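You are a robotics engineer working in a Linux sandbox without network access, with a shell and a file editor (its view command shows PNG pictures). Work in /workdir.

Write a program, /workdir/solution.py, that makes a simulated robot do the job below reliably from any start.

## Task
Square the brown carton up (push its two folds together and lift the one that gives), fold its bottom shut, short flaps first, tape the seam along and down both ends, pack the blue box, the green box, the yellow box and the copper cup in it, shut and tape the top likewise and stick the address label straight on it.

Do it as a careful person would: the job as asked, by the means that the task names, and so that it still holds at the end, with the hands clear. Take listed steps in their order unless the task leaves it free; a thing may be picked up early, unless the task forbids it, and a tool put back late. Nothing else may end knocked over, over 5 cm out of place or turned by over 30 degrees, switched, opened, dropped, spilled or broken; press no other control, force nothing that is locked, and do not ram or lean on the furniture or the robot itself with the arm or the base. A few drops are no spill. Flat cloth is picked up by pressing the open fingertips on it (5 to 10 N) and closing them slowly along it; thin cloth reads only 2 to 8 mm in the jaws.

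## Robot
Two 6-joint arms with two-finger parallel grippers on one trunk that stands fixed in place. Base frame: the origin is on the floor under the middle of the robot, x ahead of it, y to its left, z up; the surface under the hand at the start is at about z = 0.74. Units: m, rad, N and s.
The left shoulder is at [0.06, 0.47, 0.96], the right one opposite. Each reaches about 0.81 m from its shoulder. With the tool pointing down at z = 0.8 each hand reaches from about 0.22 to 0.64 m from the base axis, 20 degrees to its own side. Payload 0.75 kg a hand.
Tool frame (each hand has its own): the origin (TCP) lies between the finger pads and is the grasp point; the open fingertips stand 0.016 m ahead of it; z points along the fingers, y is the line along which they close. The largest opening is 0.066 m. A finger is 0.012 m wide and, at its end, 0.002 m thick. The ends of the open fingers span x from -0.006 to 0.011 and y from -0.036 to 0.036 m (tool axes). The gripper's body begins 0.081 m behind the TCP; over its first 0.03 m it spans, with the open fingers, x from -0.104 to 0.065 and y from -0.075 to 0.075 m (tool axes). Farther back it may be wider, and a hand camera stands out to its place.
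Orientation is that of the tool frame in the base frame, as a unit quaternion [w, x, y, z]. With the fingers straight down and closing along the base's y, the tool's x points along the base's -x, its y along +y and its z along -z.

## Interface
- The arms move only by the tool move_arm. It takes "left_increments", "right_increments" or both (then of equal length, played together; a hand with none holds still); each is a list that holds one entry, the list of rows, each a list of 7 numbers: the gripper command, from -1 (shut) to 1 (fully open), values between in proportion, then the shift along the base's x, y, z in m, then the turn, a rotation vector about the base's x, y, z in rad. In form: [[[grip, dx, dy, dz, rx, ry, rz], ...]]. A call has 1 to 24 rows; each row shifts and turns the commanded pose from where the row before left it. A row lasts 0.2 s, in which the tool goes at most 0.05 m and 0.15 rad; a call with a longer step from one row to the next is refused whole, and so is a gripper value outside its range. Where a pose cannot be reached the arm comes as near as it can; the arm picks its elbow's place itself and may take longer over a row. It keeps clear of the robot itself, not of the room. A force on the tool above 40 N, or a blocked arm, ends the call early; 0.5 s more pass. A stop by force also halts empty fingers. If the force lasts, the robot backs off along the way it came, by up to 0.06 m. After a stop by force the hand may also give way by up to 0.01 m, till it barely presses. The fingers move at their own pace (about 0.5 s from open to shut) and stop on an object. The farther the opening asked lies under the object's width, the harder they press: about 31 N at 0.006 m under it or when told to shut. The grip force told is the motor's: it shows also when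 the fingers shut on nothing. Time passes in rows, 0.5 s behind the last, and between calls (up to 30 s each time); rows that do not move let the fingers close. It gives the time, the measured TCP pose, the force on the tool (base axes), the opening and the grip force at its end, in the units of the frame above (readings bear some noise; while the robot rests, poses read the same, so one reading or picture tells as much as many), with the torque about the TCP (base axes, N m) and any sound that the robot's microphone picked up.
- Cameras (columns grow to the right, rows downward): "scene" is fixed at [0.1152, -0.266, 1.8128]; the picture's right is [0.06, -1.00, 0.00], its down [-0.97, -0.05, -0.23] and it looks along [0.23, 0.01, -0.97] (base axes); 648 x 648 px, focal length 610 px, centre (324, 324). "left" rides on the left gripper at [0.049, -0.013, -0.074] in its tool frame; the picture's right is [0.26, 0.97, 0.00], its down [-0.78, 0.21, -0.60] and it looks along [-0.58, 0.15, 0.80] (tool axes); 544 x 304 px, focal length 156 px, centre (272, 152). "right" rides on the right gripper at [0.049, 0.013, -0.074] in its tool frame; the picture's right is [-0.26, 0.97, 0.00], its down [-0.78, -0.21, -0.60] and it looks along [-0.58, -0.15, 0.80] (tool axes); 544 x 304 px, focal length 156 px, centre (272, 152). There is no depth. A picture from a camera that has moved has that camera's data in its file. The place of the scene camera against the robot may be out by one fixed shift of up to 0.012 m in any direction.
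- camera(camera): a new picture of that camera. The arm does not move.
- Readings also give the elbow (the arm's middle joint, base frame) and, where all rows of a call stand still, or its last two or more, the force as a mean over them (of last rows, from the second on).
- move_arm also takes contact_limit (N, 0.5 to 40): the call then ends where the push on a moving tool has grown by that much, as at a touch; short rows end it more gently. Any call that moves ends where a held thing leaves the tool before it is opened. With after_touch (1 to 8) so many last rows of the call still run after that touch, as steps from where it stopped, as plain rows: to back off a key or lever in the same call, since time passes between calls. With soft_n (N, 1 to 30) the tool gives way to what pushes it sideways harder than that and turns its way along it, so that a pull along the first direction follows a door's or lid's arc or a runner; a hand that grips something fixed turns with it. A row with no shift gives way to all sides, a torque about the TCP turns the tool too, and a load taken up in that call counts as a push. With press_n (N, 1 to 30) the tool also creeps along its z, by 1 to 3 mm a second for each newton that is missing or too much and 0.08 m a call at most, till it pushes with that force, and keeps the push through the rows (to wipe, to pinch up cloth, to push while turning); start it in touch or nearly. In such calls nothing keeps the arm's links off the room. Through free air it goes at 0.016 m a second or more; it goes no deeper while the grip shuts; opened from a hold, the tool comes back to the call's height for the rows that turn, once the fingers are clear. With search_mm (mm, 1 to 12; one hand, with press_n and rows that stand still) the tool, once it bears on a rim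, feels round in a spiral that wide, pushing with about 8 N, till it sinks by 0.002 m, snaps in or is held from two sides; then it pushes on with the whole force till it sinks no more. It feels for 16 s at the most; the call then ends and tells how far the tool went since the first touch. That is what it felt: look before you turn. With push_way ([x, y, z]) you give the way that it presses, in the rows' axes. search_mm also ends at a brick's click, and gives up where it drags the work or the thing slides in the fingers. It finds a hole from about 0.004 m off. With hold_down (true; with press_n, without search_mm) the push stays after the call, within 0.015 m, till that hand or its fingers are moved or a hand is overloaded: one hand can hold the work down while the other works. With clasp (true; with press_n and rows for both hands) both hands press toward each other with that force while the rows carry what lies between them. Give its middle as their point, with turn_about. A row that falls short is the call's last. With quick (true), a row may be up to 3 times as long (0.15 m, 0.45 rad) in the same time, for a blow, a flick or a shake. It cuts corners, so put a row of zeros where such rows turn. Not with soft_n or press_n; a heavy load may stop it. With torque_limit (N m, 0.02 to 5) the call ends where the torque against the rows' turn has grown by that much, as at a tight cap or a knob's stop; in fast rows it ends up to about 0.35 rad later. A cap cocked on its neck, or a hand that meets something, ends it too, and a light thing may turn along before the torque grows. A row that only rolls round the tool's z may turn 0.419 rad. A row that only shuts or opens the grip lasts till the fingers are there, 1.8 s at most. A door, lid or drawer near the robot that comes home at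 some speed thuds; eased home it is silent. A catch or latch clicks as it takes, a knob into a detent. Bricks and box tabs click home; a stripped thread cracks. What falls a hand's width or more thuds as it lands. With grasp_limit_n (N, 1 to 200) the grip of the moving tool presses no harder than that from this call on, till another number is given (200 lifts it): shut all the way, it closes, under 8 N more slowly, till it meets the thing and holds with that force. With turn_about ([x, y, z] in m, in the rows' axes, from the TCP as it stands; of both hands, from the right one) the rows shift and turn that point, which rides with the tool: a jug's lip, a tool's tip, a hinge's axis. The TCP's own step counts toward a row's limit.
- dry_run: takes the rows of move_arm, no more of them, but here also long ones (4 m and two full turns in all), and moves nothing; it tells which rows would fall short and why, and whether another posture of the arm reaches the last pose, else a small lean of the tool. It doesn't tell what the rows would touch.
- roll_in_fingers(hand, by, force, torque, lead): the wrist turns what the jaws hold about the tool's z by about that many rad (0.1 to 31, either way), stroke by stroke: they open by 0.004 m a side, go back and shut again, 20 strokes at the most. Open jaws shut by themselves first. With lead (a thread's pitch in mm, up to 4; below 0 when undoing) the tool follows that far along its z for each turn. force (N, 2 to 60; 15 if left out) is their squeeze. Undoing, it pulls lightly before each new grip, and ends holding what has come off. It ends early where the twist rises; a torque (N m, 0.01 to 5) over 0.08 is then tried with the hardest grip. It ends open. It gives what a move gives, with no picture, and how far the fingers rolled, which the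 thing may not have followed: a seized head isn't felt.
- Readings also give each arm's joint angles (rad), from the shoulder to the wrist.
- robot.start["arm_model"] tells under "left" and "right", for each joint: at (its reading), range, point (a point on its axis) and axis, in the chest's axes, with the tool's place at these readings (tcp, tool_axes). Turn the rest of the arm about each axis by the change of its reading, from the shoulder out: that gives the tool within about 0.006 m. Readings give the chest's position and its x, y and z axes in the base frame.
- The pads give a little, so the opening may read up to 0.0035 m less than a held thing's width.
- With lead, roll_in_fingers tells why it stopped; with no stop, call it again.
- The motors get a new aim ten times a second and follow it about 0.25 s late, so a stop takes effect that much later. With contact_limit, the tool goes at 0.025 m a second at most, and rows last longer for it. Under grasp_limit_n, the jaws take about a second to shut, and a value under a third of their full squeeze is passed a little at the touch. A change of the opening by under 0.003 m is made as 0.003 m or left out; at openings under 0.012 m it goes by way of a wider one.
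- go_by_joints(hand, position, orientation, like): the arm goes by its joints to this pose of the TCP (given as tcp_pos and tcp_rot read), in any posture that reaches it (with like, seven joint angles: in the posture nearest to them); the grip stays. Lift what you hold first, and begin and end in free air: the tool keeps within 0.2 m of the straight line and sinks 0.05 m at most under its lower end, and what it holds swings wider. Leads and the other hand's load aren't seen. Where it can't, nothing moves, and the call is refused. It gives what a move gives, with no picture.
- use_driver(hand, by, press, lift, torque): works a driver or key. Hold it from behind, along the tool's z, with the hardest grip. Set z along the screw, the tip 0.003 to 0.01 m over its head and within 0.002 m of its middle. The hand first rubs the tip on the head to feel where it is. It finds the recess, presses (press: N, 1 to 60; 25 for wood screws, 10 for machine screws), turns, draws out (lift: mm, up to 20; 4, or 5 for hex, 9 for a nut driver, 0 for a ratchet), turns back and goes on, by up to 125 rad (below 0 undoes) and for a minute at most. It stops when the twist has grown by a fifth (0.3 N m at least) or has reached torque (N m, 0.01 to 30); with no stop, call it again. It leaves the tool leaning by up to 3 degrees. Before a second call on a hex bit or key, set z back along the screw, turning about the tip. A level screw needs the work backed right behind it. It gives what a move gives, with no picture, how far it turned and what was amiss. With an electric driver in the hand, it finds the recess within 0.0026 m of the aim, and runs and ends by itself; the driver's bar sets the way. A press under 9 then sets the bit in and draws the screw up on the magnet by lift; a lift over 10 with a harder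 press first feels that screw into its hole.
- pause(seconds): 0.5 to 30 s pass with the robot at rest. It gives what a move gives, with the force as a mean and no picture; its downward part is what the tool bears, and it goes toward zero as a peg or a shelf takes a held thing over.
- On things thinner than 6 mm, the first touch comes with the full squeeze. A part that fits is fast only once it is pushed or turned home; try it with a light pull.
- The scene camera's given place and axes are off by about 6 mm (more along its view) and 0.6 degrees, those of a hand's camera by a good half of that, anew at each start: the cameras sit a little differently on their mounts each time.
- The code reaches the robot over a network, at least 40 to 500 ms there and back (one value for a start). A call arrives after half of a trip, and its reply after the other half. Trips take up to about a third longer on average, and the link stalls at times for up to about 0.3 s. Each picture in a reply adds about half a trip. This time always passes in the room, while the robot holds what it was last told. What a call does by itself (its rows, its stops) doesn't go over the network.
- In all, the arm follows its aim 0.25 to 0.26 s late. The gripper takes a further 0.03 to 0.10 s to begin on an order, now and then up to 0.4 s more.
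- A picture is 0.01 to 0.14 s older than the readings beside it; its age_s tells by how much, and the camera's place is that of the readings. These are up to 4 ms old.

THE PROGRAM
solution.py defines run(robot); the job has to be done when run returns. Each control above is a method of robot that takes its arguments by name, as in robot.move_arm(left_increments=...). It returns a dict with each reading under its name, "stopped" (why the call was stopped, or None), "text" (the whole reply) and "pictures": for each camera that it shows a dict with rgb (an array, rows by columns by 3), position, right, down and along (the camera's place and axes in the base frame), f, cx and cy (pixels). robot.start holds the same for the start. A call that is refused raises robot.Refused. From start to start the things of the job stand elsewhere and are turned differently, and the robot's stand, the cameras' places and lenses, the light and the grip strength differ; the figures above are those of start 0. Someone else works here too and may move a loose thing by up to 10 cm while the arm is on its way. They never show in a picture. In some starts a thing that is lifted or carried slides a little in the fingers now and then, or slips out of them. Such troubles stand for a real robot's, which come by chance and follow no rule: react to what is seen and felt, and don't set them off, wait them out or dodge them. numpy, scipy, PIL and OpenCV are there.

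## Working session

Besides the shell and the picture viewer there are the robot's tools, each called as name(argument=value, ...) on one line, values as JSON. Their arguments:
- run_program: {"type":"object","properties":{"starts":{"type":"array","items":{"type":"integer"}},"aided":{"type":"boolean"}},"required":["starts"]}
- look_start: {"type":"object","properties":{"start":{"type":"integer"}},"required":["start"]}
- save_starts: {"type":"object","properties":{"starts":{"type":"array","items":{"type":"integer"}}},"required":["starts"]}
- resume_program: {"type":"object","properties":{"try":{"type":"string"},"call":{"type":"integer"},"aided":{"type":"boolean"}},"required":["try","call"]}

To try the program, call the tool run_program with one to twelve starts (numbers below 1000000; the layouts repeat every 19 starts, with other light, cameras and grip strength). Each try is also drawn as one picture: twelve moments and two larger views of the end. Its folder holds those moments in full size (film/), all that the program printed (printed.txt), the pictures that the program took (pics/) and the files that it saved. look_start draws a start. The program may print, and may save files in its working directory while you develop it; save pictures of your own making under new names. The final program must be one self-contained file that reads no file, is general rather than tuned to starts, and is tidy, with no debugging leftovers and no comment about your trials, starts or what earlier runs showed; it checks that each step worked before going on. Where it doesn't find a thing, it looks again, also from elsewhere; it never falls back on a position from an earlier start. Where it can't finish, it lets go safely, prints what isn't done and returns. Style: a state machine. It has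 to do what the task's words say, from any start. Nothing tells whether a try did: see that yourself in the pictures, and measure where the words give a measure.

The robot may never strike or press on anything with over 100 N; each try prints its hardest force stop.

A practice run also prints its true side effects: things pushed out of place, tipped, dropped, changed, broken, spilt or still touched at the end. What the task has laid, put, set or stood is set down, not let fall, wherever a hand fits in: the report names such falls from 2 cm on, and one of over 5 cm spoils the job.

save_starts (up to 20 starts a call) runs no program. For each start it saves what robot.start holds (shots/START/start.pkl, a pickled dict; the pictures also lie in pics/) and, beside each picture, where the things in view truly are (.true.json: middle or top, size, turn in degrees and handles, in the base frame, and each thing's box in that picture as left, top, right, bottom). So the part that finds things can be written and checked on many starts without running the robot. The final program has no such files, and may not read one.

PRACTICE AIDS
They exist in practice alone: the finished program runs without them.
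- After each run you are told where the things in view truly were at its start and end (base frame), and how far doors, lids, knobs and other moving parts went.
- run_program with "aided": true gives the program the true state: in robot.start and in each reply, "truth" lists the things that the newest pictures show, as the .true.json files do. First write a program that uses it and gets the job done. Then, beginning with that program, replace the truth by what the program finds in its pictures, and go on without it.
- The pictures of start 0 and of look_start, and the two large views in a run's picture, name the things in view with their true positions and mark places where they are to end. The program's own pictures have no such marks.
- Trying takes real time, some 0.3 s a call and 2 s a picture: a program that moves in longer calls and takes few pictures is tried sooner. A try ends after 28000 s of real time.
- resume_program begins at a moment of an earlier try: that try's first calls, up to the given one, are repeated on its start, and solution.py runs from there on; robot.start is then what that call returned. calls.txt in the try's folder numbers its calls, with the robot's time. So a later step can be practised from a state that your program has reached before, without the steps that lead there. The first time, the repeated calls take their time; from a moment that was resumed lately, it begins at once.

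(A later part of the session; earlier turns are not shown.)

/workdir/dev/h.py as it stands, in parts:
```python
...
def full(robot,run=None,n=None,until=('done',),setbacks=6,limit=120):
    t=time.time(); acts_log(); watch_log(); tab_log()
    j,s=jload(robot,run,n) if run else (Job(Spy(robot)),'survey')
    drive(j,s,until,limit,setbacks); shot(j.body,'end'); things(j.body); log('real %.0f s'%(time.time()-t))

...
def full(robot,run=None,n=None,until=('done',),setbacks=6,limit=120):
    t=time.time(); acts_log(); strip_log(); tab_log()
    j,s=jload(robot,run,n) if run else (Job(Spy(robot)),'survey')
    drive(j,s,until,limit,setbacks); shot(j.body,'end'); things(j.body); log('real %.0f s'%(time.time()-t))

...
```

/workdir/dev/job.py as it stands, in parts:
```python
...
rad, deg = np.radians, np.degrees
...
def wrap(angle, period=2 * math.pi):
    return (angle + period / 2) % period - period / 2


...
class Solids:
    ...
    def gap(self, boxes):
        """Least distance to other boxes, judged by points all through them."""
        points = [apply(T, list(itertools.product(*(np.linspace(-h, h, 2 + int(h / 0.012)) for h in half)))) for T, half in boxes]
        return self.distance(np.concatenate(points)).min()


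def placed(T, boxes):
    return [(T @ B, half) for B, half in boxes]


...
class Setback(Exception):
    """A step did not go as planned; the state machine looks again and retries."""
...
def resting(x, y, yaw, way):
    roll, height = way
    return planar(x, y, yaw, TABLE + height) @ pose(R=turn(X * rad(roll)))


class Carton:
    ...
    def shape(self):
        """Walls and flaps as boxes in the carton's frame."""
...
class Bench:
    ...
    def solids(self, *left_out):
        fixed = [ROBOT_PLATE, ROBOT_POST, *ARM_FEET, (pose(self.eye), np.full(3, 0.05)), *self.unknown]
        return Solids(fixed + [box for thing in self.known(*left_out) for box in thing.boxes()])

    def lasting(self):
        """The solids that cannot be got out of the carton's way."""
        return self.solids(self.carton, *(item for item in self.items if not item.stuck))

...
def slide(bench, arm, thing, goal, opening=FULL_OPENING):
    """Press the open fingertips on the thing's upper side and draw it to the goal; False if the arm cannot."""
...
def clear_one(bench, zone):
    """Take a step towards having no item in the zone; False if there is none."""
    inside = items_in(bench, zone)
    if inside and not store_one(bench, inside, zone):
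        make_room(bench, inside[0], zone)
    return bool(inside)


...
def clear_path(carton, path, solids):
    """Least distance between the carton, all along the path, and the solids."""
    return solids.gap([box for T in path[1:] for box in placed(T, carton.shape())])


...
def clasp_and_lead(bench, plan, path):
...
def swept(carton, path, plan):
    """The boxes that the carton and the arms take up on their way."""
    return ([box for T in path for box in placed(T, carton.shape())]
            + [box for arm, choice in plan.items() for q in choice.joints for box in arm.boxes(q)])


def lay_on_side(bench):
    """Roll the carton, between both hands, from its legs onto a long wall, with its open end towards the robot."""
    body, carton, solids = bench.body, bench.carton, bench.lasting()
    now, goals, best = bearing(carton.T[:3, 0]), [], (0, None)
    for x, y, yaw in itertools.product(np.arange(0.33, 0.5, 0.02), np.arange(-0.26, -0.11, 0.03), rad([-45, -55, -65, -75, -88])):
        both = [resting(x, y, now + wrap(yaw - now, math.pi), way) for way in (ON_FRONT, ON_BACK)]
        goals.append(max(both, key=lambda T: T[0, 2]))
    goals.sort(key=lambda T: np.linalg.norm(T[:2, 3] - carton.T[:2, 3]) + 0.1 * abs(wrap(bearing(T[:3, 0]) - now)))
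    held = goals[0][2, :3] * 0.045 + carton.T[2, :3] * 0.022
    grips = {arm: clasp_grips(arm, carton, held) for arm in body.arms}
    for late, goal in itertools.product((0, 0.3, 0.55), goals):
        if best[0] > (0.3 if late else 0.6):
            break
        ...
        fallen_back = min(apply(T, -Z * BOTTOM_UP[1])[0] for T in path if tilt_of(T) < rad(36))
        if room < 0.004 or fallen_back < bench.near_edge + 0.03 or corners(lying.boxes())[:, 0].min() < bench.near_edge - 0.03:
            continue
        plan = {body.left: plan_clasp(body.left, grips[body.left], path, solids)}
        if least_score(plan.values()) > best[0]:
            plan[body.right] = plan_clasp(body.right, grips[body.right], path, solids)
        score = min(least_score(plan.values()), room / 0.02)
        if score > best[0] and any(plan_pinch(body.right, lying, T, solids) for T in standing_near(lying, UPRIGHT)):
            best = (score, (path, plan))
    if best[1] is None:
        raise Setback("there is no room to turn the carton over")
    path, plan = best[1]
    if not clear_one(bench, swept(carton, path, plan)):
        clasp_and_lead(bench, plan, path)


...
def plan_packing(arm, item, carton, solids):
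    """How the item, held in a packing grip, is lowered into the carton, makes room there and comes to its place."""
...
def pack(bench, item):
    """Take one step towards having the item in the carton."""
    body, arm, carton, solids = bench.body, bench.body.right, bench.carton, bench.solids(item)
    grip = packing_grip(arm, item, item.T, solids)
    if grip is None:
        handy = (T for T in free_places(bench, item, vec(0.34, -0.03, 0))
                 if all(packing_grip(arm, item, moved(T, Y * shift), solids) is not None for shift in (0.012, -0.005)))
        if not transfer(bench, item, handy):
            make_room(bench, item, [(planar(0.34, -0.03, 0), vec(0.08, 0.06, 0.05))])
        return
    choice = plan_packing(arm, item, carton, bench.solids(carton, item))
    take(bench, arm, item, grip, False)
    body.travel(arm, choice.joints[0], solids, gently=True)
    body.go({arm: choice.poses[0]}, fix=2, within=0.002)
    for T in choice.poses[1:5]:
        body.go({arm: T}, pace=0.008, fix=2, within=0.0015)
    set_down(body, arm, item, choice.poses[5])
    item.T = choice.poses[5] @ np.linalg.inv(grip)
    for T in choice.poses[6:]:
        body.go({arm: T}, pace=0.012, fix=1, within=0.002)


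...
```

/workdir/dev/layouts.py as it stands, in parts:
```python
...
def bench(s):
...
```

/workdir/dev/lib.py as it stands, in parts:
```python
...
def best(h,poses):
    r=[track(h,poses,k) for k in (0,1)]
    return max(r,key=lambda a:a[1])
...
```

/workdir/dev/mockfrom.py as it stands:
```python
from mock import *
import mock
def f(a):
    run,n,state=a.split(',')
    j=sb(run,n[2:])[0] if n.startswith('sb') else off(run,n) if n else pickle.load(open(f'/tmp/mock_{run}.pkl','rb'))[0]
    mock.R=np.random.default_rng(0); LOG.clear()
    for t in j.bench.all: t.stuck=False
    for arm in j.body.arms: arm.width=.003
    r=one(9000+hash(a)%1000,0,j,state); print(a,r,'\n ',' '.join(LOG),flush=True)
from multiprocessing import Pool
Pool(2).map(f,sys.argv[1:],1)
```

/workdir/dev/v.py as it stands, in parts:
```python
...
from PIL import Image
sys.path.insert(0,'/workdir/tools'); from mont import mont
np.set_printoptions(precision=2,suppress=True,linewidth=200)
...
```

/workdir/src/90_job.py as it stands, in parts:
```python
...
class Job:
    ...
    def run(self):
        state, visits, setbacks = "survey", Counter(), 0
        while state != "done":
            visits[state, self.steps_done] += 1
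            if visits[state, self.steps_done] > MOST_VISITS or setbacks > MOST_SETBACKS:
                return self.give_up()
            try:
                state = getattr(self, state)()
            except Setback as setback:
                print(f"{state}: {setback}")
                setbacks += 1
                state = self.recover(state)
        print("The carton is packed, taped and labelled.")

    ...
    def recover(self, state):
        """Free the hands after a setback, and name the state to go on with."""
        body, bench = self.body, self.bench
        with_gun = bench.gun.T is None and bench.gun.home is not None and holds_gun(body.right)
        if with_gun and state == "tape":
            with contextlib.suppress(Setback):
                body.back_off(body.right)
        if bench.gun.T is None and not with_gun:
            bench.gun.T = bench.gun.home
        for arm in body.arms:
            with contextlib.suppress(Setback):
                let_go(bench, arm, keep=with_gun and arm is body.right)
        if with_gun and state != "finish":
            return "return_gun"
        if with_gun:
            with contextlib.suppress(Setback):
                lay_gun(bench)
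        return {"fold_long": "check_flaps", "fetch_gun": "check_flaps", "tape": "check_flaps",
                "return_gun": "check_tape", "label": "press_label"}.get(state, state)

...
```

```bash
cd /workdir; grep -H -A2 "held thing left" runs/1[2-7]*/log.txt | sed 's/runs.//; s/.log.txt//' | cut -c1-175 | grep -v "^--" | sed 's/move_arm stopped in row//; s/; the commanded.*//'; grep -H "passed its limit" runs/16[0-9]*/log.txt runs/17*/log.txt | sed 's/runs.//; s/.log.txt//' | cut -c1-130
```

```text
127_start73:  ! 691  16 (right hand): the held thing left the tool
127_start73-    691 ['heard: thud, thud']
127_start73-  SETBACK 691 a move was stopped ['tape', 'set_swing', 'go']
128_start59:  ! 439  4 (right hand): the held thing left the tool
128_start59-    439 ['heard: thud']
145_start83:  ! 129  1 (right hand): the held thing left the tool
145_start83-  SETBACK 129 a move was stopped ['square', 'store_one', '<genexpr>', 'transfer', 'g', 'take', 'go']
145_start83-135 square
145_start92:  ! 965  4 (right hand): the held thing left the tool
145_start92-  SETBACK 965 a move was stopped ['pack', 'pack', 'pack', 'g', 'take', 'go']
145_start92-971 pack
168_start126:  ! 968  1 (left hand): the held thing left the tool
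168_start126-  SETBACK 968 a move was stopped ['pack', 'pack', 'pack', 'transfer', 'g', 'take', 'go']
168_start126-974 pack
161_start80:  ! 313 move_arm stopped in row 4 (left hand): the force on the tool passed its limit at 40 N (the readings []
162_start102:  ! 153 move_arm stopped in row 3 (right hand): the force on the tool passed its limit at 40 N (the reading []
162_start102:  ! 175 move_arm stopped in row 3 (right hand): the force on the tool passed its limit at 40 N (the reading []
162_start102:  ! 197 move_arm stopped in row 4 (right hand): the force on the tool passed its limit at 40 N (the reading []
162_start102:  ! 219 move_arm stopped in row 4 (right hand): the force on the tool passed its limit at 40 N (the reading []
162_start102:  ! 241 move_arm stopped in row 3 (right hand): the force on the tool passed its limit at 40 N (the reading []
166_start102:  ! 439 move_arm stopped in row 3 (right hand): the force on the tool passed its limit at 40 N (the reading []
```

```bash
cd /workdir; cat > /tmp/e.py <<'E'
import sys; sys.path.insert(0,'/workdir/tools'); from sub import *
sub('60','''    """Least distance between the carton, all along the path, and the solids."""
    return solids.gap([box for T in path[1:] for box in placed(T, carton.shape())])
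''','''    """Least distance between the carton, all along the path, and the solids; a tight start is allowed for."""
    lacking = max(0.007 - solids.gap(placed(path[0], carton.shape())), 0)
    return lacking + solids.gap([box for T in path[1:] for box in placed(T, carton.shape())])
''',
'''    if best[1] is None:
        raise Setback("there is no room to turn the carton over")
    path, plan = best[1]
    if not clear_one(bench, swept(carton, path, plan)):
        clasp_and_lead(bench, plan, path)
''','''    path, plan = best[1:]
    if plan is None:
        goal = resting(0.37, -0.2, now + wrap(rad(-44) - now, math.pi), BOTTOM_UP)
        if not slide(bench, body.right, carton, goal):
            raise Setback("there is no room to turn the carton over")
    elif not clear_one(bench, swept(carton, path, plan)):
        clasp_and_lead(bench, plan, path)
''','[], (0, None)\n','[], (0, None, None)\n','best = (score, (path, plan))','best = score, path, plan')
sub('70','''    choice = plan_packing(arm, item, carton, bench.solids(carton, item))
''','''    choice = plan_packing(arm, item, carton, bench.lasting())
''')
sub('90','''            except Setback as setback:
                print(f"{state}: {setback}")''','''            except Exception as setback:
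                print(f"{state}: {setback}")''')
s=open('/workdir/src/90_job.py').read().replace('contextlib.suppress(Setback)','contextlib.suppress(Exception)'); open('/workdir/src/90_job.py','w').write(s)
E
python3 /tmp/e.py; python3 tools/build.py; timeout 300 tools/py dev/mockfrom.py 26,,fold_short; cat > solution.py <<'E'
import sys; sys.path.insert(0,'/workdir/dev')
from h import *
def run(robot): full(robot,setbacks=7)
E
```

```text
26,,fold_short 9334/5 ok n17 50s  
  pinchr(345,-199;-80;way0;a94) pinchr(337,-165;-46;way0;a91) short pinchr(359,-198;-43;way0;a91) long tape roll(382,-202;-45;way-90;a91) pinchr(403,-205;-5;way180;a91) lB(319,-31) lG(320,-30) rY(317,-37) lC(315,-35) pinchr(366,-155;-43;way180;a91) short long tape slideC(357,-164;-31)
```

run_program(starts=[133,142,144,146,149,150,151,139,140,148,137,145], aided=true)

```text
start 133: the program ran to its end; ended at 1520 s after 950 calls; force stops 4, the hardest at 40 N; side effects: none; picture: runs/171_start133/film.png
truly, at the start (base frame, m): brown carton middle [0.371, -0.263, 0.742], turned -81.0 degrees; blue box middle [0.393, 0.156, 0.756], turned 113.0 degrees; brown carton inside top [0.327, -0.271, 0.818], turned -81.0 degrees; green box middle [0.287, -0.033, 0.754], turned 15.0 degrees; yellow box middle [0.393, -0.022, 0.752], turned 109.0 degrees; copper cup middle [0.239, 0.062, 0.761], turned 165.0 degrees; address label middle [0.525, 0.078, 0.815], turned -94.0 degrees; brown carton back wall middle [0.395, -0.411, 0.751], turned to 178.0 degrees (shut 90.0, open 0.0); brown carton back bottom flap middle [0.308, -0.426, 0.751], turned to 0.0 degrees (shut 90.0, open 0.0); brown carton back top flap middle [0.483, -0.396, 0.751], turned to 0.0 degrees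 (shut 90.0, open 0.0); brown carton front bottom flap middle [0.283, -0.278, 0.742], turned to 0.0 degrees (shut 90.0, open 0.0); brown carton left wall middle [0.365, -0.229, 0.748], turned to 2.0 degrees (shut 90.0, open 0.0); brown carton left bottom flap middle [0.281, -0.243, 0.748], turned to 0.0 degrees (shut 90.0, open 0.0); brown carton front top flap middle [0.458, -0.249, 0.742], turned to 0.0 degrees (shut 90.0, open 0.0); brown carton left top flap middle [0.449, -0.215, 0.748], turned to 0.0 degrees (shut 90.0, open 0.0); label feeder middle [0.551, 0.076, 0.777], turned -94.0 degrees
truly, at the end (base frame, m): brown carton middle [0.332, -0.316, 0.866], turned -27.0 degrees; blue box middle [0.393, 0.156, 0.756], turned 113.0 degrees; brown carton inside top [0.366, -0.247, 0.911], turned -27.0 degrees; green box middle [0.269, 0.202, 0.754], turned 120.0 degrees; yellow box middle [0.34, 0.276, 0.752], turned 0.0 degrees; copper cup middle [0.435, 0.273, 0.761], turned 153.0 degrees; address label middle [0.525, 0.078, 0.815], turned -94.0 degrees; brown carton left wall middle [0.27, -0.198, 0.866], turned to 87.4 degrees (shut 90.0, open 0.0); brown carton left bottom flap middle [0.303, -0.217, 0.913], turned to 89.7 degrees (shut 90.0, open 0.0); brown carton right wall middle [0.469, -0.299, 0.866], turned to 87.4 degrees (shut 90.0, open 0.0); brown carton right bottom flap middle [0.436, -0.281, 0.913], turned to 89.7 degrees (shut 90.0, open 0.0); brown carton left top flap middle [0.27, -0.198, 0.782], turned to 0.0 degrees (shut 90.0, open 0.0); brown carton right top flap middle [0.469, -0.3, 0.782], turned to -0.0 degrees (shut 90.0, open 0.0); brown carton front bottom flap middle [0.349, -0.282, 0.917], turned to 89.7 degrees (shut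 90.0, open 0.0); brown carton back bottom flap middle [0.39, -0.216, 0.918], turned to 89.3 degrees (shut 90.0, open 0.0); brown carton front top flap middle [0.332, -0.316, 0.778], turned to -0.2 degrees (shut 90.0, open 0.0)
truly, parts that move: brown carton back wall turns from 90 (shut) to 0 (open) degrees: 178 at the start, 45 to 178 on the way, 92.6 at the end; brown carton back bottom flap turns from 90 (shut) to 0 (open) degrees: 0 at the start, -5.8 to 90.3 on the way, 89.3 at the end; brown carton back top flap turns from 90 (shut) to 0 (open) degrees: 0 at the start, 0 to 3.8 on the way, 1.5 at the end; brown carton front bottom flap turns from 90 (shut) to 0 (open) degrees: 0 at the start, -1.9 to 90.3 on the way, 89.7 at the end; brown carton left wall turns from 90 (shut) to 0 (open) degrees: 2 at the start, 2 to 135 on the way, 87.4 at the end; brown carton left bottom flap turns from 90 (shut) to 0 (open) degrees: 0 at the start, 0 to 151.8 on the way, 89.7 at the end; brown carton front top flap turns from 90 (shut) to 0 (open) degrees: 0 at the start, -1.3 to 7 on the way, -0.2 at the end; brown carton left top flap turns from 90 (shut) to 0 (open) degrees: 0 at the start, 0 to 0 on the way, 0 at the end

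start 142: the program ran to its end; ended at 3009 s after 1752 calls; force stops 0; side effects: none; picture: runs/171_start142/film.png
truly, at the start (base frame, m): brown carton middle [0.333, -0.102, 0.742], turned -105.0 degrees; blue box middle [0.419, 0.099, 0.756], turned 110.0 degrees; brown carton inside top [0.29, -0.091, 0.818], turned -105.0 degrees; green box middle [0.287, 0.105, 0.754], turned -121.0 degrees; yellow box middle [0.427, 0.227, 0.752], turned 97.0 degrees; copper cup middle [0.311, 0.212, 0.761], turned -137.0 degrees; address label middle [0.541, 0.191, 0.815], turned -101.0 degrees; brown carton left bottom flap middle [0.26, -0.047, 0.748], turned to 0.0 degrees (shut 90.0, open 0.0); brown carton left wall middle [0.342, -0.068, 0.748], turned to 2.0 degrees (shut 90.0, open 0.0); brown carton front bottom flap middle [0.247, -0.08, 0.742], turned to 0.0 degrees (shut 90.0, open 0.0); label feeder middle [0.566, 0.186, 0.777], turned -101.0 degrees; brown carton left top flap middle [0.424, -0.09, 0.748], turned to 0.0 degrees (shut 90.0, open 0.0); brown carton front top flap middle [0.419, -0.125, 0.742], turned to 0.0 degrees (shut 90.0, open 0.0); brown carton back bottom flap middle [0.209, -0.225, 0.751], turned to 0.0 degrees (shut 90.0, open 0.0); brown carton back wall middle [0.295, -0.247, 0.751], turned to 178.0 degrees (shut 90.0, open 0.0); brown carton back top flap middle [0.381, -0.27, 0.751], turned to 0.0 degrees (shut 90.0, open 0.0)
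truly, at the end (base frame, m): brown carton middle [0.278, -0.3, 0.792], turned 126.0 degrees; address label middle [0.316, -0.272, 0.845], turned -144.0 degrees; red tape gun middle [0.369, -0.494, 0.769], turned 17.0 degrees; brown carton front top flap middle [0.308, -0.278, 0.843], turned to 90.2 degrees (shut 90.0, open 0.0); brown carton left top flap middle [0.383, -0.314, 0.839], turned to 89.9 degrees (shut 90.0, open 0.0); brown carton left wall middle [0.406, -0.345, 0.792], turned to 89.8 degrees (shut 90.0, open 0.0)
truly, parts that move: brown carton left bottom flap turns from 90 (shut) to 0 (open) degrees: 0 at the start, 0 to 151.1 on the way, 89.7 at the end; brown carton left wall turns from 90 (shut) to 0 (open) degrees: 2 at the start, 2 to 135 on the way, 89.8 at the end; brown carton front bottom flap turns from 90 (shut) to 0 (open) degrees: 0 at the start, -1 to 90.4 on the way, 89.7 at the end; brown carton left top flap turns from 90 (shut) to 0 (open) degrees: 0 at the start, 0 to 152.3 on the way, 89.9 at the end; brown carton front top flap turns from 90 (shut) to 0 (open) degrees: 0 at the start, -7.4 to 90.3 on the way, 90.2 at the end; brown carton back bottom flap turns from 90 (shut) to 0 (open) degrees: 0 at the start, -5.9 to 90.4 on the way, 89.7 at the end; brown carton back wall turns from 90 (shut) to 0 (open) degrees: 178 at the start, 45 to 178 on the way, 90.2 at the end; brown carton back top flap turns from 90 (shut) to 0 (open) degrees: 0 at the start, -2.9 to 90.3 on the way, 90.1 at the end

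start 144: the program ran to its end; ended at 2072 s after 1490 calls; force stops 0; side effects: none; picture: runs/171_start144/film.png
truly, at the start (base frame, m): blue box middle [0.467, 0.103, 0.756], turned 11.0 degrees; brown carton inside top [0.291, -0.113, 0.818], turned -60.0 degrees; green box middle [0.312, 0.284, 0.754], turned 156.0 degrees; yellow box middle [0.325, 0.145, 0.752], turned 127.0 degrees; copper cup middle [0.24, 0.16, 0.761], turned -77.0 degrees; address label middle [0.443, 0.242, 0.815], turned -108.0 degrees; label feeder middle [0.468, 0.234, 0.777], turned -108.0 degrees; brown carton left wall middle [0.312, -0.061, 0.748], turned to 2.0 degrees (shut 90.0, open 0.0); brown carton left bottom flap middle [0.238, -0.103, 0.748], turned to 0.0 degrees (shut 90.0, open 0.0); brown carton front bottom flap middle [0.252, -0.136, 0.742], turned to 0.0 degrees (shut 90.0, open 0.0); brown carton left top flap middle [0.385, -0.018, 0.748], turned to 0.0 degrees (shut 90.0, open 0.0); brown carton back wall middle [0.404, -0.221, 0.751], turned to 178.0 degrees (shut 90.0, open 0.0); brown carton front top flap middle [0.406, -0.047, 0.742], turned to 0.0 degrees (shut 90.0, open 0.0); brown carton back bottom flap middle [0.327, -0.265, 0.751], turned to 0.0 degrees (shut 90.0, open 0.0); brown carton back top flap middle [0.481, -0.177, 0.751], turned to 0.0 degrees (shut 90.0, open 0.0)
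truly, at the end (base frame, m): brown carton middle [0.431, -0.135, 0.792], turned -36.0 degrees; address label middle [0.406, -0.176, 0.845], turned -127.0 degrees
truly, parts that move: brown carton left wall turns from 90 (shut) to 0 (open) degrees: 2 at the start, 2 to 135 on the way, 89.3 at the end; brown carton left bottom flap turns from 90 (shut) to 0 (open) degrees: 0 at the start, 0 to 153 on the way, 89.7 at the end; brown carton front bottom flap turns from 90 (shut) to 0 (open) degrees: 0 at the start, -1.9 to 90.3 on the way, 90 at the end; brown carton left top flap turns from 90 (shut) to 0 (open) degrees: 0 at the start, 0 to 149.5 on the way, 90 at the end; brown carton back wall turns from 90 (shut) to 0 (open) degrees: 178 at the start, 45 to 178 on the way, 90.7 at the end; brown carton front top flap turns from 90 (shut) to 0 (open) degrees: 0 at the start, -3.4 to 90.3 on the way, 90.3 at the end; brown carton back bottom flap turns from 90 (shut) to 0 (open) degrees: 0 at the start, -7 to 90.3 on the way, 90 at the end; brown carton back top flap turns from 90 (shut) to 0 (open) degrees: 0 at the start, -3.1 to 90.3 on the way, 89.9 at the end

start 146: the program ran to its end; ended at 2306 s after 1622 calls; force stops 0; side effects: none; picture: runs/171_start146/film.png
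truly, at the start (base frame, m): blue box middle [0.489, 0.068, 0.756], turned -162.0 degrees; brown carton inside top [0.39, -0.129, 0.818], turned -124.0 degrees; green box middle [0.244, -0.055, 0.754], turned 152.0 degrees; yellow box middle [0.297, 0.113, 0.752], turned 99.0 degrees; copper cup middle [0.374, 0.088, 0.761], turned 60.0 degrees; address label middle [0.489, 0.192, 0.815], turned -78.0 degrees; brown carton back wall middle [0.344, -0.279, 0.751], turned to 178.0 degrees (shut 90.0, open 0.0); brown carton back top flap middle [0.418, -0.328, 0.751], turned to 0.0 degrees (shut 90.0, open 0.0); brown carton left wall middle [0.447, -0.125, 0.748], turned to 2.0 degrees (shut 90.0, open 0.0); brown carton back bottom flap middle [0.27, -0.23, 0.751], turned to 0.0 degrees (shut 90.0, open 0.0); brown carton front top flap middle [0.501, -0.203, 0.742], turned to 0.0 degrees (shut 90.0, open 0.0); brown carton left top flap middle [0.517, -0.172, 0.748], turned to 0.0 degrees (shut 90.0, open 0.0); brown carton front bottom flap middle [0.353, -0.105, 0.742], turned to 0.0 degrees (shut 90.0, open 0.0); brown carton left bottom flap middle [0.376, -0.078, 0.748], turned to 0.0 degrees (shut 90.0, open 0.0); label feeder middle [0.514, 0.197, 0.777], turned -78.0 degrees; red tape gun middle [0.448, -0.501, 0.769], turned 13.0 degrees
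truly, at the end (base frame, m): brown carton middle [0.443, -0.127, 0.792], turned -36.0 degrees; address label middle [0.414, -0.167, 0.845], turned -126.0 degrees
truly, parts that move: brown carton back wall turns from 90 (shut) to 0 (open) degrees: 178 at the start, 45 to 178 on the way, 90.7 at the end; brown carton back top flap turns from 90 (shut) to 0 (open) degrees: 0 at the start, -2.5 to 90.3 on the way, 89.8 at the end; brown carton left wall turns from 90 (shut) to 0 (open) degrees: 2 at the start, 2 to 135 on the way, 89.3 at the end; brown carton back bottom flap turns from 90 (shut) to 0 (open) degrees: 0 at the start, -6.2 to 90.4 on the way, 90 at the end; brown carton front top flap turns from 90 (shut) to 0 (open) degrees: 0 at the start, -4.8 to 90.3 on the way, 90.3 at the end; brown carton left top flap turns from 90 (shut) to 0 (open) degrees: 0 at the start, 0 to 151.7 on the way, 90 at the end; brown carton front bottom flap turns from 90 (shut) to 0 (open) degrees: 0 at the start, -4.4 to 90.3 on the way, 89.8 at the end; brown carton left bottom flap turns from 90 (shut) to 0 (open) degrees: 0 at the start, 0 to 154.4 on the way, 89.7 at the end

start 149: the program ran to its end; ended at 2179 s after 1582 calls; force stops 0; side effects: none; picture: runs/171_start149/film.png
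truly, at the start (base frame, m): blue box middle [0.597, -0.031, 0.756], turned -68.0 degrees; brown carton inside top [0.491, -0.229, 0.818], turned -99.0 degrees; green box middle [0.387, 0.153, 0.754], turned 134.0 degrees; yellow box middle [0.431, -0.036, 0.752], turned -155.0 degrees; copper cup middle [0.341, 0.011, 0.761], turned -29.0 degrees; address label middle [0.577, 0.134, 0.815], turned -88.0 degrees; brown carton left bottom flap middle [0.457, -0.188, 0.748], turned to 0.0 degrees (shut 90.0, open 0.0); brown carton front bottom flap middle [0.448, -0.222, 0.742], turned to 0.0 degrees (shut 90.0, open 0.0); brown carton back bottom flap middle [0.425, -0.371, 0.751], turned to 0.0 degrees (shut 90.0, open 0.0); brown carton left wall middle [0.541, -0.201, 0.748], turned to 2.0 degrees (shut 90.0, open 0.0); red gasket middle [0.475, 0.8, 0.745], turned -90.0 degrees; brown carton back wall middle [0.513, -0.384, 0.751], turned to 178.0 degrees (shut 90.0, open 0.0); brown carton left top flap middle [0.625, -0.213, 0.748], turned to 0.0 degrees (shut 90.0, open 0.0); brown carton front top flap middle [0.623, -0.249, 0.742], turned to 0.0 degrees (shut 90.0, open 0.0); sight glass middle [0.475, 0.93, 0.775], turned -90.0 degrees; brown carton back top flap middle [0.601, -0.397, 0.751], turned to 0.0 degrees (shut 90.0, open 0.0)
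truly, at the end (base frame, m): brown carton middle [0.435, -0.126, 0.792], turned -32.0 degrees; address label middle [0.411, -0.168, 0.845], turned -123.0 degrees
truly, parts that move: brown carton left bottom flap turns from 90 (shut) to 0 (open) degrees: 0 at the start, 0 to 151.1 on the way, 89.7 at the end; brown carton front bottom flap turns from 90 (shut) to 0 (open) degrees: 0 at the start, -1.7 to 90.3 on the way, 89.9 at the end; brown carton back bottom flap turns from 90 (shut) to 0 (open) degrees: 0 at the start, -8.5 to 90.3 on the way, 89.9 at the end; brown carton left wall turns from 90 (shut) to 0 (open) degrees: 2 at the start, 2 to 135 on the way, 89.4 at the end; brown carton back wall turns from 90 (shut) to 0 (open) degrees: 178 at the start, 45 to 178 on the way, 90.6 at the end; brown carton left top flap turns from 90 (shut) to 0 (open) degrees: 0 at the start, 0 to 148.2 on the way, 90 at the end; brown carton front top flap turns from 90 (shut) to 0 (open) degrees: 0 at the start, -7.6 to 90.3 on the way, 90.3 at the end; brown carton back top flap turns from 90 (shut) to 0 (open) degrees: 0 at the start, -5 to 90.3 on the way, 89.9 at the end

start 150: the program ran to its end; ended at 2534 s after 1485 calls; force stops 0; side effects: none; picture: runs/171_start150/film.png
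truly, at the start (base frame, m): brown carton middle [0.371, -0.166, 0.742], turned -119.0 degrees; blue box middle [0.534, -0.036, 0.756], turned 88.0 degrees; brown carton inside top [0.332, -0.145, 0.818], turned -119.0 degrees; green box middle [0.267, 0.164, 0.754], turned -38.0 degrees; yellow box middle [0.43, 0.132, 0.752], turned 121.0 degrees; copper cup middle [0.444, 0.046, 0.761], turned -86.0 degrees; address label middle [0.531, 0.14, 0.815], turned -93.0 degrees; brown carton left bottom flap middle [0.314, -0.094, 0.748], turned to 0.0 degrees (shut 90.0, open 0.0); brown carton left wall middle [0.388, -0.135, 0.748], turned to 2.0 degrees (shut 90.0, open 0.0); brown carton front bottom flap middle [0.293, -0.123, 0.742], turned to 0.0 degrees (shut 90.0, open 0.0); label feeder middle [0.557, 0.139, 0.777], turned -93.0 degrees; brown carton back bottom flap middle [0.221, -0.255, 0.751], turned to 0.0 degrees (shut 90.0, open 0.0); brown carton back wall middle [0.299, -0.297, 0.751], turned to 178.0 degrees (shut 90.0, open 0.0); brown carton left top flap middle [0.463, -0.176, 0.748], turned to 0.0 degrees (shut 90.0, open 0.0); brown carton front top flap middle [0.449, -0.209, 0.742], turned to 0.0 degrees (shut 90.0, open 0.0); brown carton back top flap middle [0.377, -0.34, 0.751], turned to 0.0 degrees (shut 90.0, open 0.0)
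truly, at the end (base frame, m): brown carton middle [0.404, -0.184, 0.792], turned -39.0 degrees; address label middle [0.373, -0.222, 0.845], turned -129.0 degrees; red tape gun middle [0.409, -0.56, 0.769], turned 16.0 degrees; brown carton back top flap middle [0.334, -0.276, 0.843], turned to 89.9 degrees (shut 90.0, open 0.0); brown carton back wall middle [0.31, -0.306, 0.792], turned to 91.1 degrees (shut 90.0, open 0.0); brown carton right top flap middle [0.414, -0.291, 0.839], turned to 90.0 degrees (shut 90.0, open 0.0)
truly, parts that move: brown carton left bottom flap turns from 90 (shut) to 0 (open) degrees: 0 at the start, 0 to 150 on the way, 89.7 at the end; brown carton left wall turns from 90 (shut) to 0 (open) degrees: 2 at the start, 2 to 135 on the way, 88.9 at the end; brown carton front bottom flap turns from 90 (shut) to 0 (open) degrees: 0 at the start, -1.8 to 90.3 on the way, 89.9 at the end; brown carton back bottom flap turns from 90 (shut) to 0 (open) degrees: 0 at the start, -8.7 to 90.3 on the way, 89.9 at the end; brown carton back wall turns from 90 (shut) to 0 (open) degrees: 178 at the start, 45 to 178 on the way, 91.1 at the end; brown carton left top flap turns from 90 (shut) to 0 (open) degrees: 0 at the start, 0 to 150.3 on the way, 90 at the end; brown carton front top flap turns from 90 (shut) to 0 (open) degrees: 0 at the start, -8.8 to 90.3 on the way, 90.3 at the end; brown carton back top flap turns from 90 (shut) to 0 (open) degrees: 0 at the start, -2.1 to 90.3 on the way, 89.9 at the end

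start 151: the program ran to its end; ended at 2194 s after 1657 calls; force stops 0; side effects: none; picture: runs/171_start151/film.png
truly, at the start (base frame, m): brown carton middle [0.41, -0.181, 0.742], turned -74.0 degrees; blue box middle [0.433, 0.034, 0.756], turned 6.0 degrees; brown carton inside top [0.367, -0.193, 0.818], turned -74.0 degrees; green box middle [0.275, 0.01, 0.754], turned -62.0 degrees; yellow box middle [0.267, 0.239, 0.752], turned 38.0 degrees; copper cup middle [0.285, 0.116, 0.761], turned 110.0 degrees; address label middle [0.464, 0.165, 0.815], turned -109.0 degrees; brown carton back wall middle [0.45, -0.325, 0.751], turned to 178.0 degrees (shut 90.0, open 0.0); brown carton back bottom flap middle [0.365, -0.349, 0.751], turned to 0.0 degrees (shut 90.0, open 0.0); brown carton back top flap middle [0.536, -0.301, 0.751], turned to 0.0 degrees (shut 90.0, open 0.0); brown carton front bottom flap middle [0.324, -0.205, 0.742], turned to 0.0 degrees (shut 90.0, open 0.0); brown carton left wall middle [0.4, -0.147, 0.748], turned to 2.0 degrees (shut 90.0, open 0.0); brown carton left bottom flap middle [0.318, -0.17, 0.748], turned to 0.0 degrees (shut 90.0, open 0.0); brown carton front top flap middle [0.495, -0.157, 0.742], turned to 0.0 degrees (shut 90.0, open 0.0); label feeder middle [0.489, 0.157, 0.777], turned -109.0 degrees; brown carton left top flap middle [0.482, -0.124, 0.748], turned to 0.0 degrees (shut 90.0, open 0.0)
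truly, at the end (base frame, m): brown carton middle [0.414, -0.174, 0.792], turned -41.0 degrees; address label middle [0.379, -0.212, 0.845], turned -131.0 degrees; red tape gun middle [0.421, -0.521, 0.769], turned 10.0 degrees; brown carton back top flap middle [0.339, -0.262, 0.843], turned to 90.0 degrees (shut 90.0, open 0.0); brown carton back wall middle [0.314, -0.29, 0.792], turned to 90.5 degrees (shut 90.0, open 0.0)
truly, parts that move: brown carton back wall turns from 90 (shut) to 0 (open) degrees: 178 at the start, 45 to 178 on the way, 90.5 at the end; brown carton back bottom flap turns from 90 (shut) to 0 (open) degrees: 0 at the start, -7.6 to 90.3 on the way, 90 at the end; brown carton back top flap turns from 90 (shut) to 0 (open) degrees: 0 at the start, -1.7 to 90.3 on the way, 90 at the end; brown carton front bottom flap turns from 90 (shut) to 0 (open) degrees: 0 at the start, -1 to 90.3 on the way, 90 at the end; brown carton left wall turns from 90 (shut) to 0 (open) degrees: 2 at the start, 2 to 135 on the way, 89.5 at the end; brown carton left bottom flap turns from 90 (shut) to 0 (open) degrees: 0 at the start, 0 to 149.3 on the way, 89.7 at the end; brown carton front top flap turns from 90 (shut) to 0 (open) degrees: 0 at the start, -8 to 90.3 on the way, 90.3 at the end; brown carton left top flap turns from 90 (shut) to 0 (open) degrees: 0 at the start, 0 to 150.2 on the way, 90 at the end

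start 139: the program ran to its end; ended at 840 s after 589 calls; force stops 2, the hardest at 40 N; side effects: spares tape gun is still touched; picture: runs/171_start139/film.png
truly, at the start (base frame, m): brown carton middle [0.404, -0.076, 0.742], turned -85.0 degrees; blue box middle [0.508, 0.161, 0.756], turned -2.0 degrees; brown carton inside top [0.359, -0.08, 0.818], turned -85.0 degrees; green box middle [0.279, 0.096, 0.754], turned -139.0 degrees; yellow box middle [0.394, 0.172, 0.752], turned 152.0 degrees; copper cup middle [0.222, 0.193, 0.761], turned -90.0 degrees; address label middle [0.4, 0.306, 0.815], turned -93.0 degrees; label feeder middle [0.426, 0.305, 0.777], turned -93.0 degrees; brown carton left bottom flap middle [0.316, -0.048, 0.748], turned to 0.0 degrees (shut 90.0, open 0.0); brown carton front bottom flap middle [0.315, -0.084, 0.742], turned to 0.0 degrees (shut 90.0, open 0.0); brown carton back bottom flap middle [0.328, -0.233, 0.751], turned to 0.0 degrees (shut 90.0, open 0.0); brown carton left wall middle [0.401, -0.041, 0.748], turned to 2.0 degrees (shut 90.0, open 0.0); brown carton back wall middle [0.416, -0.225, 0.751], turned to 178.0 degrees (shut 90.0, open 0.0); brown carton left top flap middle [0.486, -0.034, 0.748], turned to 0.0 degrees (shut 90.0, open 0.0); brown carton front top flap middle [0.492, -0.069, 0.742], turned to 0.0 degrees (shut 90.0, open 0.0); brown carton back top flap middle [0.505, -0.218, 0.751], turned to 0.0 degrees (shut 90.0, open 0.0)
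truly, at the end (base frame, m): brown carton middle [0.298, -0.224, 0.866], turned -43.0 degrees; blue box middle [0.554, 0.274, 0.756], turned 91.0 degrees; brown carton inside top [0.351, -0.168, 0.911], turned -43.0 degrees; green box middle [0.292, 0.347, 0.754], turned 179.0 degrees; yellow box middle [0.293, 0.277, 0.752], turned -1.0 degrees; copper cup middle [0.222, 0.193, 0.761], turned -90.0 degrees; address label middle [0.4, 0.307, 0.815], turned -93.0 degrees; red tape gun middle [0.526, -0.295, 1.278], turned -7.0 degrees
truly, parts that move: brown carton left bottom flap turns from 90 (shut) to 0 (open) degrees: 0 at the start, 0 to 153.5 on the way, 89.5 at the end; brown carton front bottom flap turns from 90 (shut) to 0 (open) degrees: 0 at the start, -3.6 to 90.3 on the way, 53.3 at the end; brown carton back bottom flap turns from 90 (shut) to 0 (open) degrees: 0 at the start, -8.2 to 90.3 on the way, 53.3 at the end; brown carton left wall turns from 90 (shut) to 0 (open) degrees: 2 at the start, 2 to 135 on the way, 88.3 at the end; brown carton back wall turns from 90 (shut) to 0 (open) degrees: 178 at the start, 45 to 178 on the way, 91.7 at the end; brown carton left top flap turns from 90 (shut) to 0 (open) degrees: 0 at the start, 0 to 0 on the way, -0 at the end; brown carton front top flap turns from 90 (shut) to 0 (open) degrees: 0 at the start, -1.1 to 8.2 on the way, 5.3 at the end; brown carton back top flap turns from 90 (shut) to 0 (open) degrees: 0 at the start, -0.4 to 5.9 on the way, 1.6 at the end

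start 140: the program ran to its end; ended at 2470 s after 1643 calls; force stops 0; side effects: none; picture: runs/171_start140/film.png
truly, at the start (base frame, m): blue box middle [0.615, -0.047, 0.756], turned -94.0 degrees; brown carton inside top [0.334, -0.182, 0.818], turned -98.0 degrees; green box middle [0.524, 0.226, 0.754], turned 71.0 degrees; yellow box middle [0.277, 0.112, 0.752], turned -110.0 degrees; copper cup middle [0.335, 0.193, 0.761], turned 165.0 degrees; address label middle [0.414, 0.024, 0.815], turned -56.0 degrees; brown carton left wall middle [0.384, -0.153, 0.748], turned to 2.0 degrees (shut 90.0, open 0.0); brown carton left bottom flap middle [0.299, -0.141, 0.748], turned to 0.0 degrees (shut 90.0, open 0.0); brown carton front bottom flap middle [0.291, -0.175, 0.742], turned to 0.0 degrees (shut 90.0, open 0.0); brown carton back wall middle [0.357, -0.336, 0.751], turned to 178.0 degrees (shut 90.0, open 0.0); brown carton left top flap middle [0.468, -0.165, 0.748], turned to 0.0 degrees (shut 90.0, open 0.0); brown carton front top flap middle [0.466, -0.201, 0.742], turned to 0.0 degrees (shut 90.0, open 0.0); brown carton back bottom flap middle [0.269, -0.324, 0.751], turned to 0.0 degrees (shut 90.0, open 0.0); brown carton back top flap middle [0.445, -0.349, 0.751], turned to 0.0 degrees (shut 90.0, open 0.0); label feeder middle [0.435, 0.039, 0.777], turned -56.0 degrees; red tape gun middle [0.445, -0.554, 0.769], turned -18.0 degrees
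truly, at the end (base frame, m): brown carton middle [0.395, -0.167, 0.792], turned -41.0 degrees; address label middle [0.347, -0.212, 0.845], turned -127.0 degrees; brown carton back top flap middle [0.32, -0.255, 0.843], turned to 90.2 degrees (shut 90.0, open 0.0); brown carton back wall middle [0.295, -0.283, 0.792], turned to 91.1 degrees (shut 90.0, open 0.0); red tape gun middle [0.448, -0.582, 0.769], turned -33.0 degrees; brown carton right top flap middle [0.399, -0.274, 0.839], turned to 90.0 degrees (shut 90.0, open 0.0)
truly, parts that move: brown carton left wall turns from 90 (shut) to 0 (open) degrees: 2 at the start, 2 to 135 on the way, 88.9 at the end; brown carton left bottom flap turns from 90 (shut) to 0 (open) degrees: 0 at the start, 0 to 150.6 on the way, 89.7 at the end; brown carton front bottom flap turns from 90 (shut) to 0 (open) degrees: 0 at the start, -0.9 to 90.3 on the way, 90 at the end; brown carton back wall turns from 90 (shut) to 0 (open) degrees: 178 at the start, 45 to 178 on the way, 91.1 at the end; brown carton left top flap turns from 90 (shut) to 0 (open) degrees: 0 at the start, 0 to 150.5 on the way, 90 at the end; brown carton front top flap turns from 90 (shut) to 0 (open) degrees: 0 at the start, -8 to 90.3 on the way, 90.3 at the end; brown carton back bottom flap turns from 90 (shut) to 0 (open) degrees: 0 at the start, -7.2 to 90.3 on the way, 90 at the end; brown carton back top flap turns from 90 (shut) to 0 (open) degrees: 0 at the start, -2.1 to 90.3 on the way, 90.2 at the end

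start 148: the program ran to its end; ended at 2398 s after 1719 calls; force stops 0; side effects: none; picture: runs/171_start148/film.png
truly, at the start (base frame, m): brown carton middle [0.34, -0.086, 0.742], turned -80.0 degrees; blue box middle [0.519, 0.067, 0.756], turned -102.0 degrees; brown carton inside top [0.296, -0.094, 0.818], turned -80.0 degrees; green box middle [0.366, 0.306, 0.754], turned -122.0 degrees; yellow box middle [0.42, 0.118, 0.752], turned 38.0 degrees; copper cup middle [0.288, 0.179, 0.761], turned -69.0 degrees; address label middle [0.478, 0.239, 0.815], turned -90.0 degrees; label feeder middle [0.504, 0.239, 0.777], turned -90.0 degrees; brown carton left bottom flap middle [0.251, -0.066, 0.748], turned to 0.0 degrees (shut 90.0, open 0.0); brown carton front bottom flap middle [0.253, -0.102, 0.742], turned to 0.0 degrees (shut 90.0, open 0.0); brown carton left wall middle [0.334, -0.052, 0.748], turned to 2.0 degrees (shut 90.0, open 0.0); brown carton back bottom flap middle [0.279, -0.249, 0.751], turned to 0.0 degrees (shut 90.0, open 0.0); brown carton left top flap middle [0.418, -0.037, 0.748], turned to 0.0 degrees (shut 90.0, open 0.0); brown carton back wall middle [0.366, -0.234, 0.751], turned to 178.0 degrees (shut 90.0, open 0.0); brown carton front top flap middle [0.428, -0.071, 0.742], turned to 0.0 degrees (shut 90.0, open 0.0); brown carton back top flap middle [0.454, -0.219, 0.751], turned to 0.0 degrees (shut 90.0, open 0.0)
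truly, at the end (base frame, m): brown carton middle [0.436, -0.112, 0.792], turned -31.0 degrees; address label middle [0.411, -0.153, 0.845], turned -122.0 degrees
truly, parts that move: brown carton left bottom flap turns from 90 (shut) to 0 (open) degrees: 0 at the start, 0 to 153.1 on the way, 89.7 at the end; brown carton front bottom flap turns from 90 (shut) to 0 (open) degrees: 0 at the start, -4.1 to 90.3 on the way, 89.9 at the end; brown carton left wall turns from 90 (shut) to 0 (open) degrees: 2 at the start, 2 to 135 on the way, 89.3 at the end; brown carton back bottom flap turns from 90 (shut) to 0 (open) degrees: 0 at the start, -7 to 90.3 on the way, 90 at the end; brown carton left top flap turns from 90 (shut) to 0 (open) degrees: 0 at the start, 0 to 151.2 on the way, 90 at the end; brown carton back wall turns from 90 (shut) to 0 (open) degrees: 178 at the start, 45 to 178 on the way, 90.7 at the end; brown carton front top flap turns from 90 (shut) to 0 (open) degrees: 0 at the start, -7.3 to 90.3 on the way, 90.3 at the end; brown carton back top flap turns from 90 (shut) to 0 (open) degrees: 0 at the start, -3.8 to 90.3 on the way, 89.8 at the end

start 137: the program ran to its end; ended at 2484 s after 1639 calls; force stops 0; side effects: none; picture: runs/171_start137/film.png
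truly, at the start (base frame, m): brown carton middle [0.329, -0.165, 0.742], turned -85.0 degrees; blue box middle [0.546, -0.085, 0.756], turned -82.0 degrees; brown carton inside top [0.285, -0.169, 0.818], turned -85.0 degrees; green box middle [0.438, 0.057, 0.754], turned 76.0 degrees; yellow box middle [0.325, 0.272, 0.752], turned 68.0 degrees; copper cup middle [0.283, 0.028, 0.761], turned -85.0 degrees; address label middle [0.563, 0.154, 0.815], turned -69.0 degrees; brown carton back top flap middle [0.43, -0.307, 0.751], turned to 0.0 degrees (shut 90.0, open 0.0); brown carton back wall middle [0.342, -0.315, 0.751], turned to 178.0 degrees (shut 90.0, open 0.0); red tape gun middle [0.419, -0.48, 0.769], turned 0.0 degrees; brown carton front top flap middle [0.418, -0.158, 0.742], turned to 0.0 degrees (shut 90.0, open 0.0); brown carton left top flap middle [0.411, -0.123, 0.748], turned to 0.0 degrees (shut 90.0, open 0.0); brown carton back bottom flap middle [0.253, -0.322, 0.751], turned to 0.0 degrees (shut 90.0, open 0.0); brown carton left wall middle [0.326, -0.13, 0.748], turned to 2.0 degrees (shut 90.0, open 0.0); label feeder middle [0.587, 0.163, 0.777], turned -69.0 degrees; brown carton left bottom flap middle [0.242, -0.137, 0.748], turned to 0.0 degrees (shut 90.0, open 0.0)
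truly, at the end (base frame, m): brown carton middle [0.447, -0.132, 0.792], turned -37.0 degrees; address label middle [0.416, -0.171, 0.845], turned -128.0 degrees; red tape gun middle [0.421, -0.456, 0.769], turned 15.0 degrees
truly, parts that move: brown carton back top flap turns from 90 (shut) to 0 (open) degrees: 0 at the start, -7.3 to 90.3 on the way, 89.9 at the end; brown carton back wall turns from 90 (shut) to 0 (open) degrees: 178 at the start, 45 to 178 on the way, 91 at the end; brown carton front top flap turns from 90 (shut) to 0 (open) degrees: 0 at the start, -2.2 to 90.3 on the way, 90.3 at the end; brown carton left top flap turns from 90 (shut) to 0 (open) degrees: 0 at the start, 0 to 150.6 on the way, 90 at the end; brown carton back bottom flap turns from 90 (shut) to 0 (open) degrees: 0 at the start, -6.3 to 90.3 on the way, 90 at the end; brown carton left wall turns from 90 (shut) to 0 (open) degrees: 2 at the start, 2 to 135 on the way, 89 at the end; brown carton left bottom flap turns from 90 (shut) to 0 (open) degrees: 0 at the start, 0 to 151.7 on the way, 89.7 at the end; brown carton front bottom flap turns from 90 (shut) to 0 (open) degrees: 0 at the start, -0.4 to 90.3 on the way, 89.9 at the end

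start 145: the program ran to its end; ended at 1873 s after 1418 calls; force stops 0; side effects: none; picture: runs/171_start145/film.png
truly, at the start (base frame, m): brown carton middle [0.324, -0.21, 0.742], turned -83.0 degrees; blue box middle [0.406, -0.032, 0.756], turned -15.0 degrees; brown carton inside top [0.28, -0.216, 0.818], turned -83.0 degrees; green box middle [0.276, -0.026, 0.754], turned 15.0 degrees; yellow box middle [0.541, -0.006, 0.752], turned -147.0 degrees; copper cup middle [0.266, 0.07, 0.761], turned -95.0 degrees; address label middle [0.438, 0.145, 0.815], turned -76.0 degrees; label feeder middle [0.464, 0.151, 0.777], turned -76.0 degrees; brown carton left top flap middle [0.404, -0.164, 0.748], turned to 0.0 degrees (shut 90.0, open 0.0); brown carton left wall middle [0.319, -0.175, 0.748], turned to 2.0 degrees (shut 90.0, open 0.0); brown carton back wall middle [0.344, -0.359, 0.751], turned to 178.0 degrees (shut 90.0, open 0.0); brown carton back bottom flap middle [0.255, -0.37, 0.751], turned to 0.0 degrees (shut 90.0, open 0.0); brown carton front bottom flap middle [0.236, -0.222, 0.742], turned to 0.0 degrees (shut 90.0, open 0.0); brown carton left bottom flap middle [0.235, -0.186, 0.748], turned to 0.0 degrees (shut 90.0, open 0.0); brown carton back top flap middle [0.432, -0.347, 0.751], turned to 0.0 degrees (shut 90.0, open 0.0); brown carton front top flap middle [0.412, -0.199, 0.742], turned to 0.0 degrees (shut 90.0, open 0.0)
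truly, at the end (base frame, m): brown carton middle [0.442, -0.111, 0.792], turned -38.0 degrees; green box middle [0.432, -0.17, 0.76], turned 51.0 degrees; yellow box middle [0.399, -0.131, 0.758], turned 50.0 degrees; copper cup middle [0.348, -0.194, 0.767], turned 157.0 degrees; address label middle [0.438, 0.145, 0.815], turned -76.0 degrees; brown carton right top flap middle [0.452, -0.218, 0.841], turned to 87.5 degrees (shut 90.0, open 0.0); brown carton back top flap middle [0.366, -0.209, 0.866], turned to 53.2 degrees (shut 90.0, open 0.0); brown carton right wall middle [0.482, -0.241, 0.792], turned to 89.5 degrees (shut 90.0, open 0.0); brown carton front top flap middle [0.423, -0.135, 0.866], turned to 53.1 degrees (shut 90.0, open 0.0); brown carton back wall middle [0.347, -0.233, 0.792], turned to 90.5 degrees (shut 90.0, open 0.0); brown carton left top flap middle [0.337, -0.126, 0.841], turned to 87.5 degrees (shut 90.0, open 0.0); red tape gun middle [0.392, -0.444, 0.767], turned -34.0 degrees; brown carton front bottom flap middle [0.418, -0.141, 0.742], turned to 90.0 degrees (shut 90.0, open 0.0); brown carton left wall middle [0.307, -0.103, 0.792], turned to 89.5 degrees (shut 90.0, open 0.0); leaflet middle [0.722, -0.165, 0.873], turned -85.0 degrees
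truly, parts that move: brown carton left top flap turns from 90 (shut) to 0 (open) degrees: 0 at the start, 0 to 151.4 on the way, 87.5 at the end; brown carton left wall turns from 90 (shut) to 0 (open) degrees: 2 at the start, 2 to 135 on the way, 89.5 at the end; brown carton back wall turns from 90 (shut) to 0 (open) degrees: 178 at the start, 45 to 178 on the way, 90.5 at the end; brown carton back bottom flap turns from 90 (shut) to 0 (open) degrees: 0 at the start, -6.4 to 90.4 on the way, 90 at the end; brown carton front bottom flap turns from 90 (shut) to 0 (open) degrees: 0 at the start, -1.3 to 90.3 on the way, 90 at the end; brown carton left bottom flap turns from 90 (shut) to 0 (open) degrees: 0 at the start, 0 to 151.4 on the way, 89.7 at the end; brown carton back top flap turns from 90 (shut) to 0 (open) degrees: 0 at the start, -5.7 to 90.3 on the way, 53.2 at the end; brown carton front top flap turns from 90 (shut) to 0 (open) degrees: 0 at the start, -10.3 to 90.3 on the way, 53.1 at the end
```

```bash
cd /workdir; cat > tools/bs <<'E'
#!/bin/bash
for d in runs/$1*; do echo "== $(basename $d) tape x$(grep -c '^[0-9]* tape$' $d/log.txt) $(grep -h END $d/log.txt | cut -d' ' -f1-3)"; grep "SETBACK\|Error\|recover failed" $d/log.txt | sed "s/SETBACK //; s/'//g; s/pack, pack, pack/pack/" | cut -c1-130; done
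E
chmod +x tools/bs; cd /workdir; tools/bs 171
```

```text
== 171_start133 tape x1 949 END pack
  224 the folds do not give [square, g, raise_walls, crack_open]
  739 the hands are held back [pack, bring, lay_on_side, g, led, clasp_and_lead, clasp, clasp]
  780 the hands are held back [pack, bring, lay_on_side, g, led, clasp_and_lead, clasp, clasp]
  821 the hands are held back [pack, bring, lay_on_side, g, led, clasp_and_lead, clasp, clasp]
  861 the hands are held back [pack, bring, lay_on_side, g, led, clasp_and_lead, clasp, clasp]
  904 the hands are held back [pack, bring, lay_on_side, g, led, clasp_and_lead, clasp, clasp]
  948 a move was stopped [pack, bring, lay_on_side, g, led, clasp_and_lead, clasp, clasp, go]
== 171_start137 tape x3 1638 END done
== 171_start139 tape x1 588 END return_gun
  548 the tape has parted [tape, up_the_wall, twist_on, rips]
  562 a move was stopped [return_gun, lay_gun, travel, go]
  567 a move was stopped [return_gun, lay_gun, travel, go]
  572 a move was stopped [return_gun, lay_gun, travel, go]
  577 a move was stopped [return_gun, lay_gun, travel, go]
  582 a move was stopped [return_gun, lay_gun, travel, go]
  587 a move was stopped [return_gun, lay_gun, travel, go]
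== 171_start140 tape x2 1642 END done
  108 the blue box is not where it was [square, store_one, <genexpr>, transfer, g, take, look_closely]
  948 the green box is not between the fingers [pack, transfer, g, take, check_hold]
== 171_start142 tape x3 1751 END done
  681 the hands are held back [pack, bring, lay_on_side, g, led, clasp_and_lead, clasp, clasp]
== 171_start144 tape x2 1489 END done
  595 a move was stopped [pack, bring, lay_on_side, clear_one, store_one, <genexpr>, transfer, g, take, go]
== 171_start145 tape x1 1415 END fold_long
  625 a move was stopped [return_gun, lay_gun, travel, go]
  1011 the copper cup is not between the fingers [pack, transfer, g, take, check_hold]
  1026 the copper cup is not where it was [pack, transfer, g, take, look_closely]
  1276 the tape gun is not where it was [fetch_gun, take_gun, look_closely]
  1330 the tape gun is not to be seen [fold_long, refresh, refresh, hunt]
  1374 the tape gun is not to be seen [fold_long, refresh, refresh, hunt]
  1414 the tape gun is not to be seen [fold_long, refresh, refresh, hunt]
== 171_start146 tape x2 1621 END done
  852 a move was stopped [pack, g, take, go]
== 171_start148 tape x2 1718 END done
== 171_start149 tape x2 1581 END done
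  171 the blue box is not where it was [square, store_one, <genexpr>, transfer, g, take, look_closely]
== 171_start150 tape x2 1482 END done
== 171_start151 tape x3 1656 END done
```

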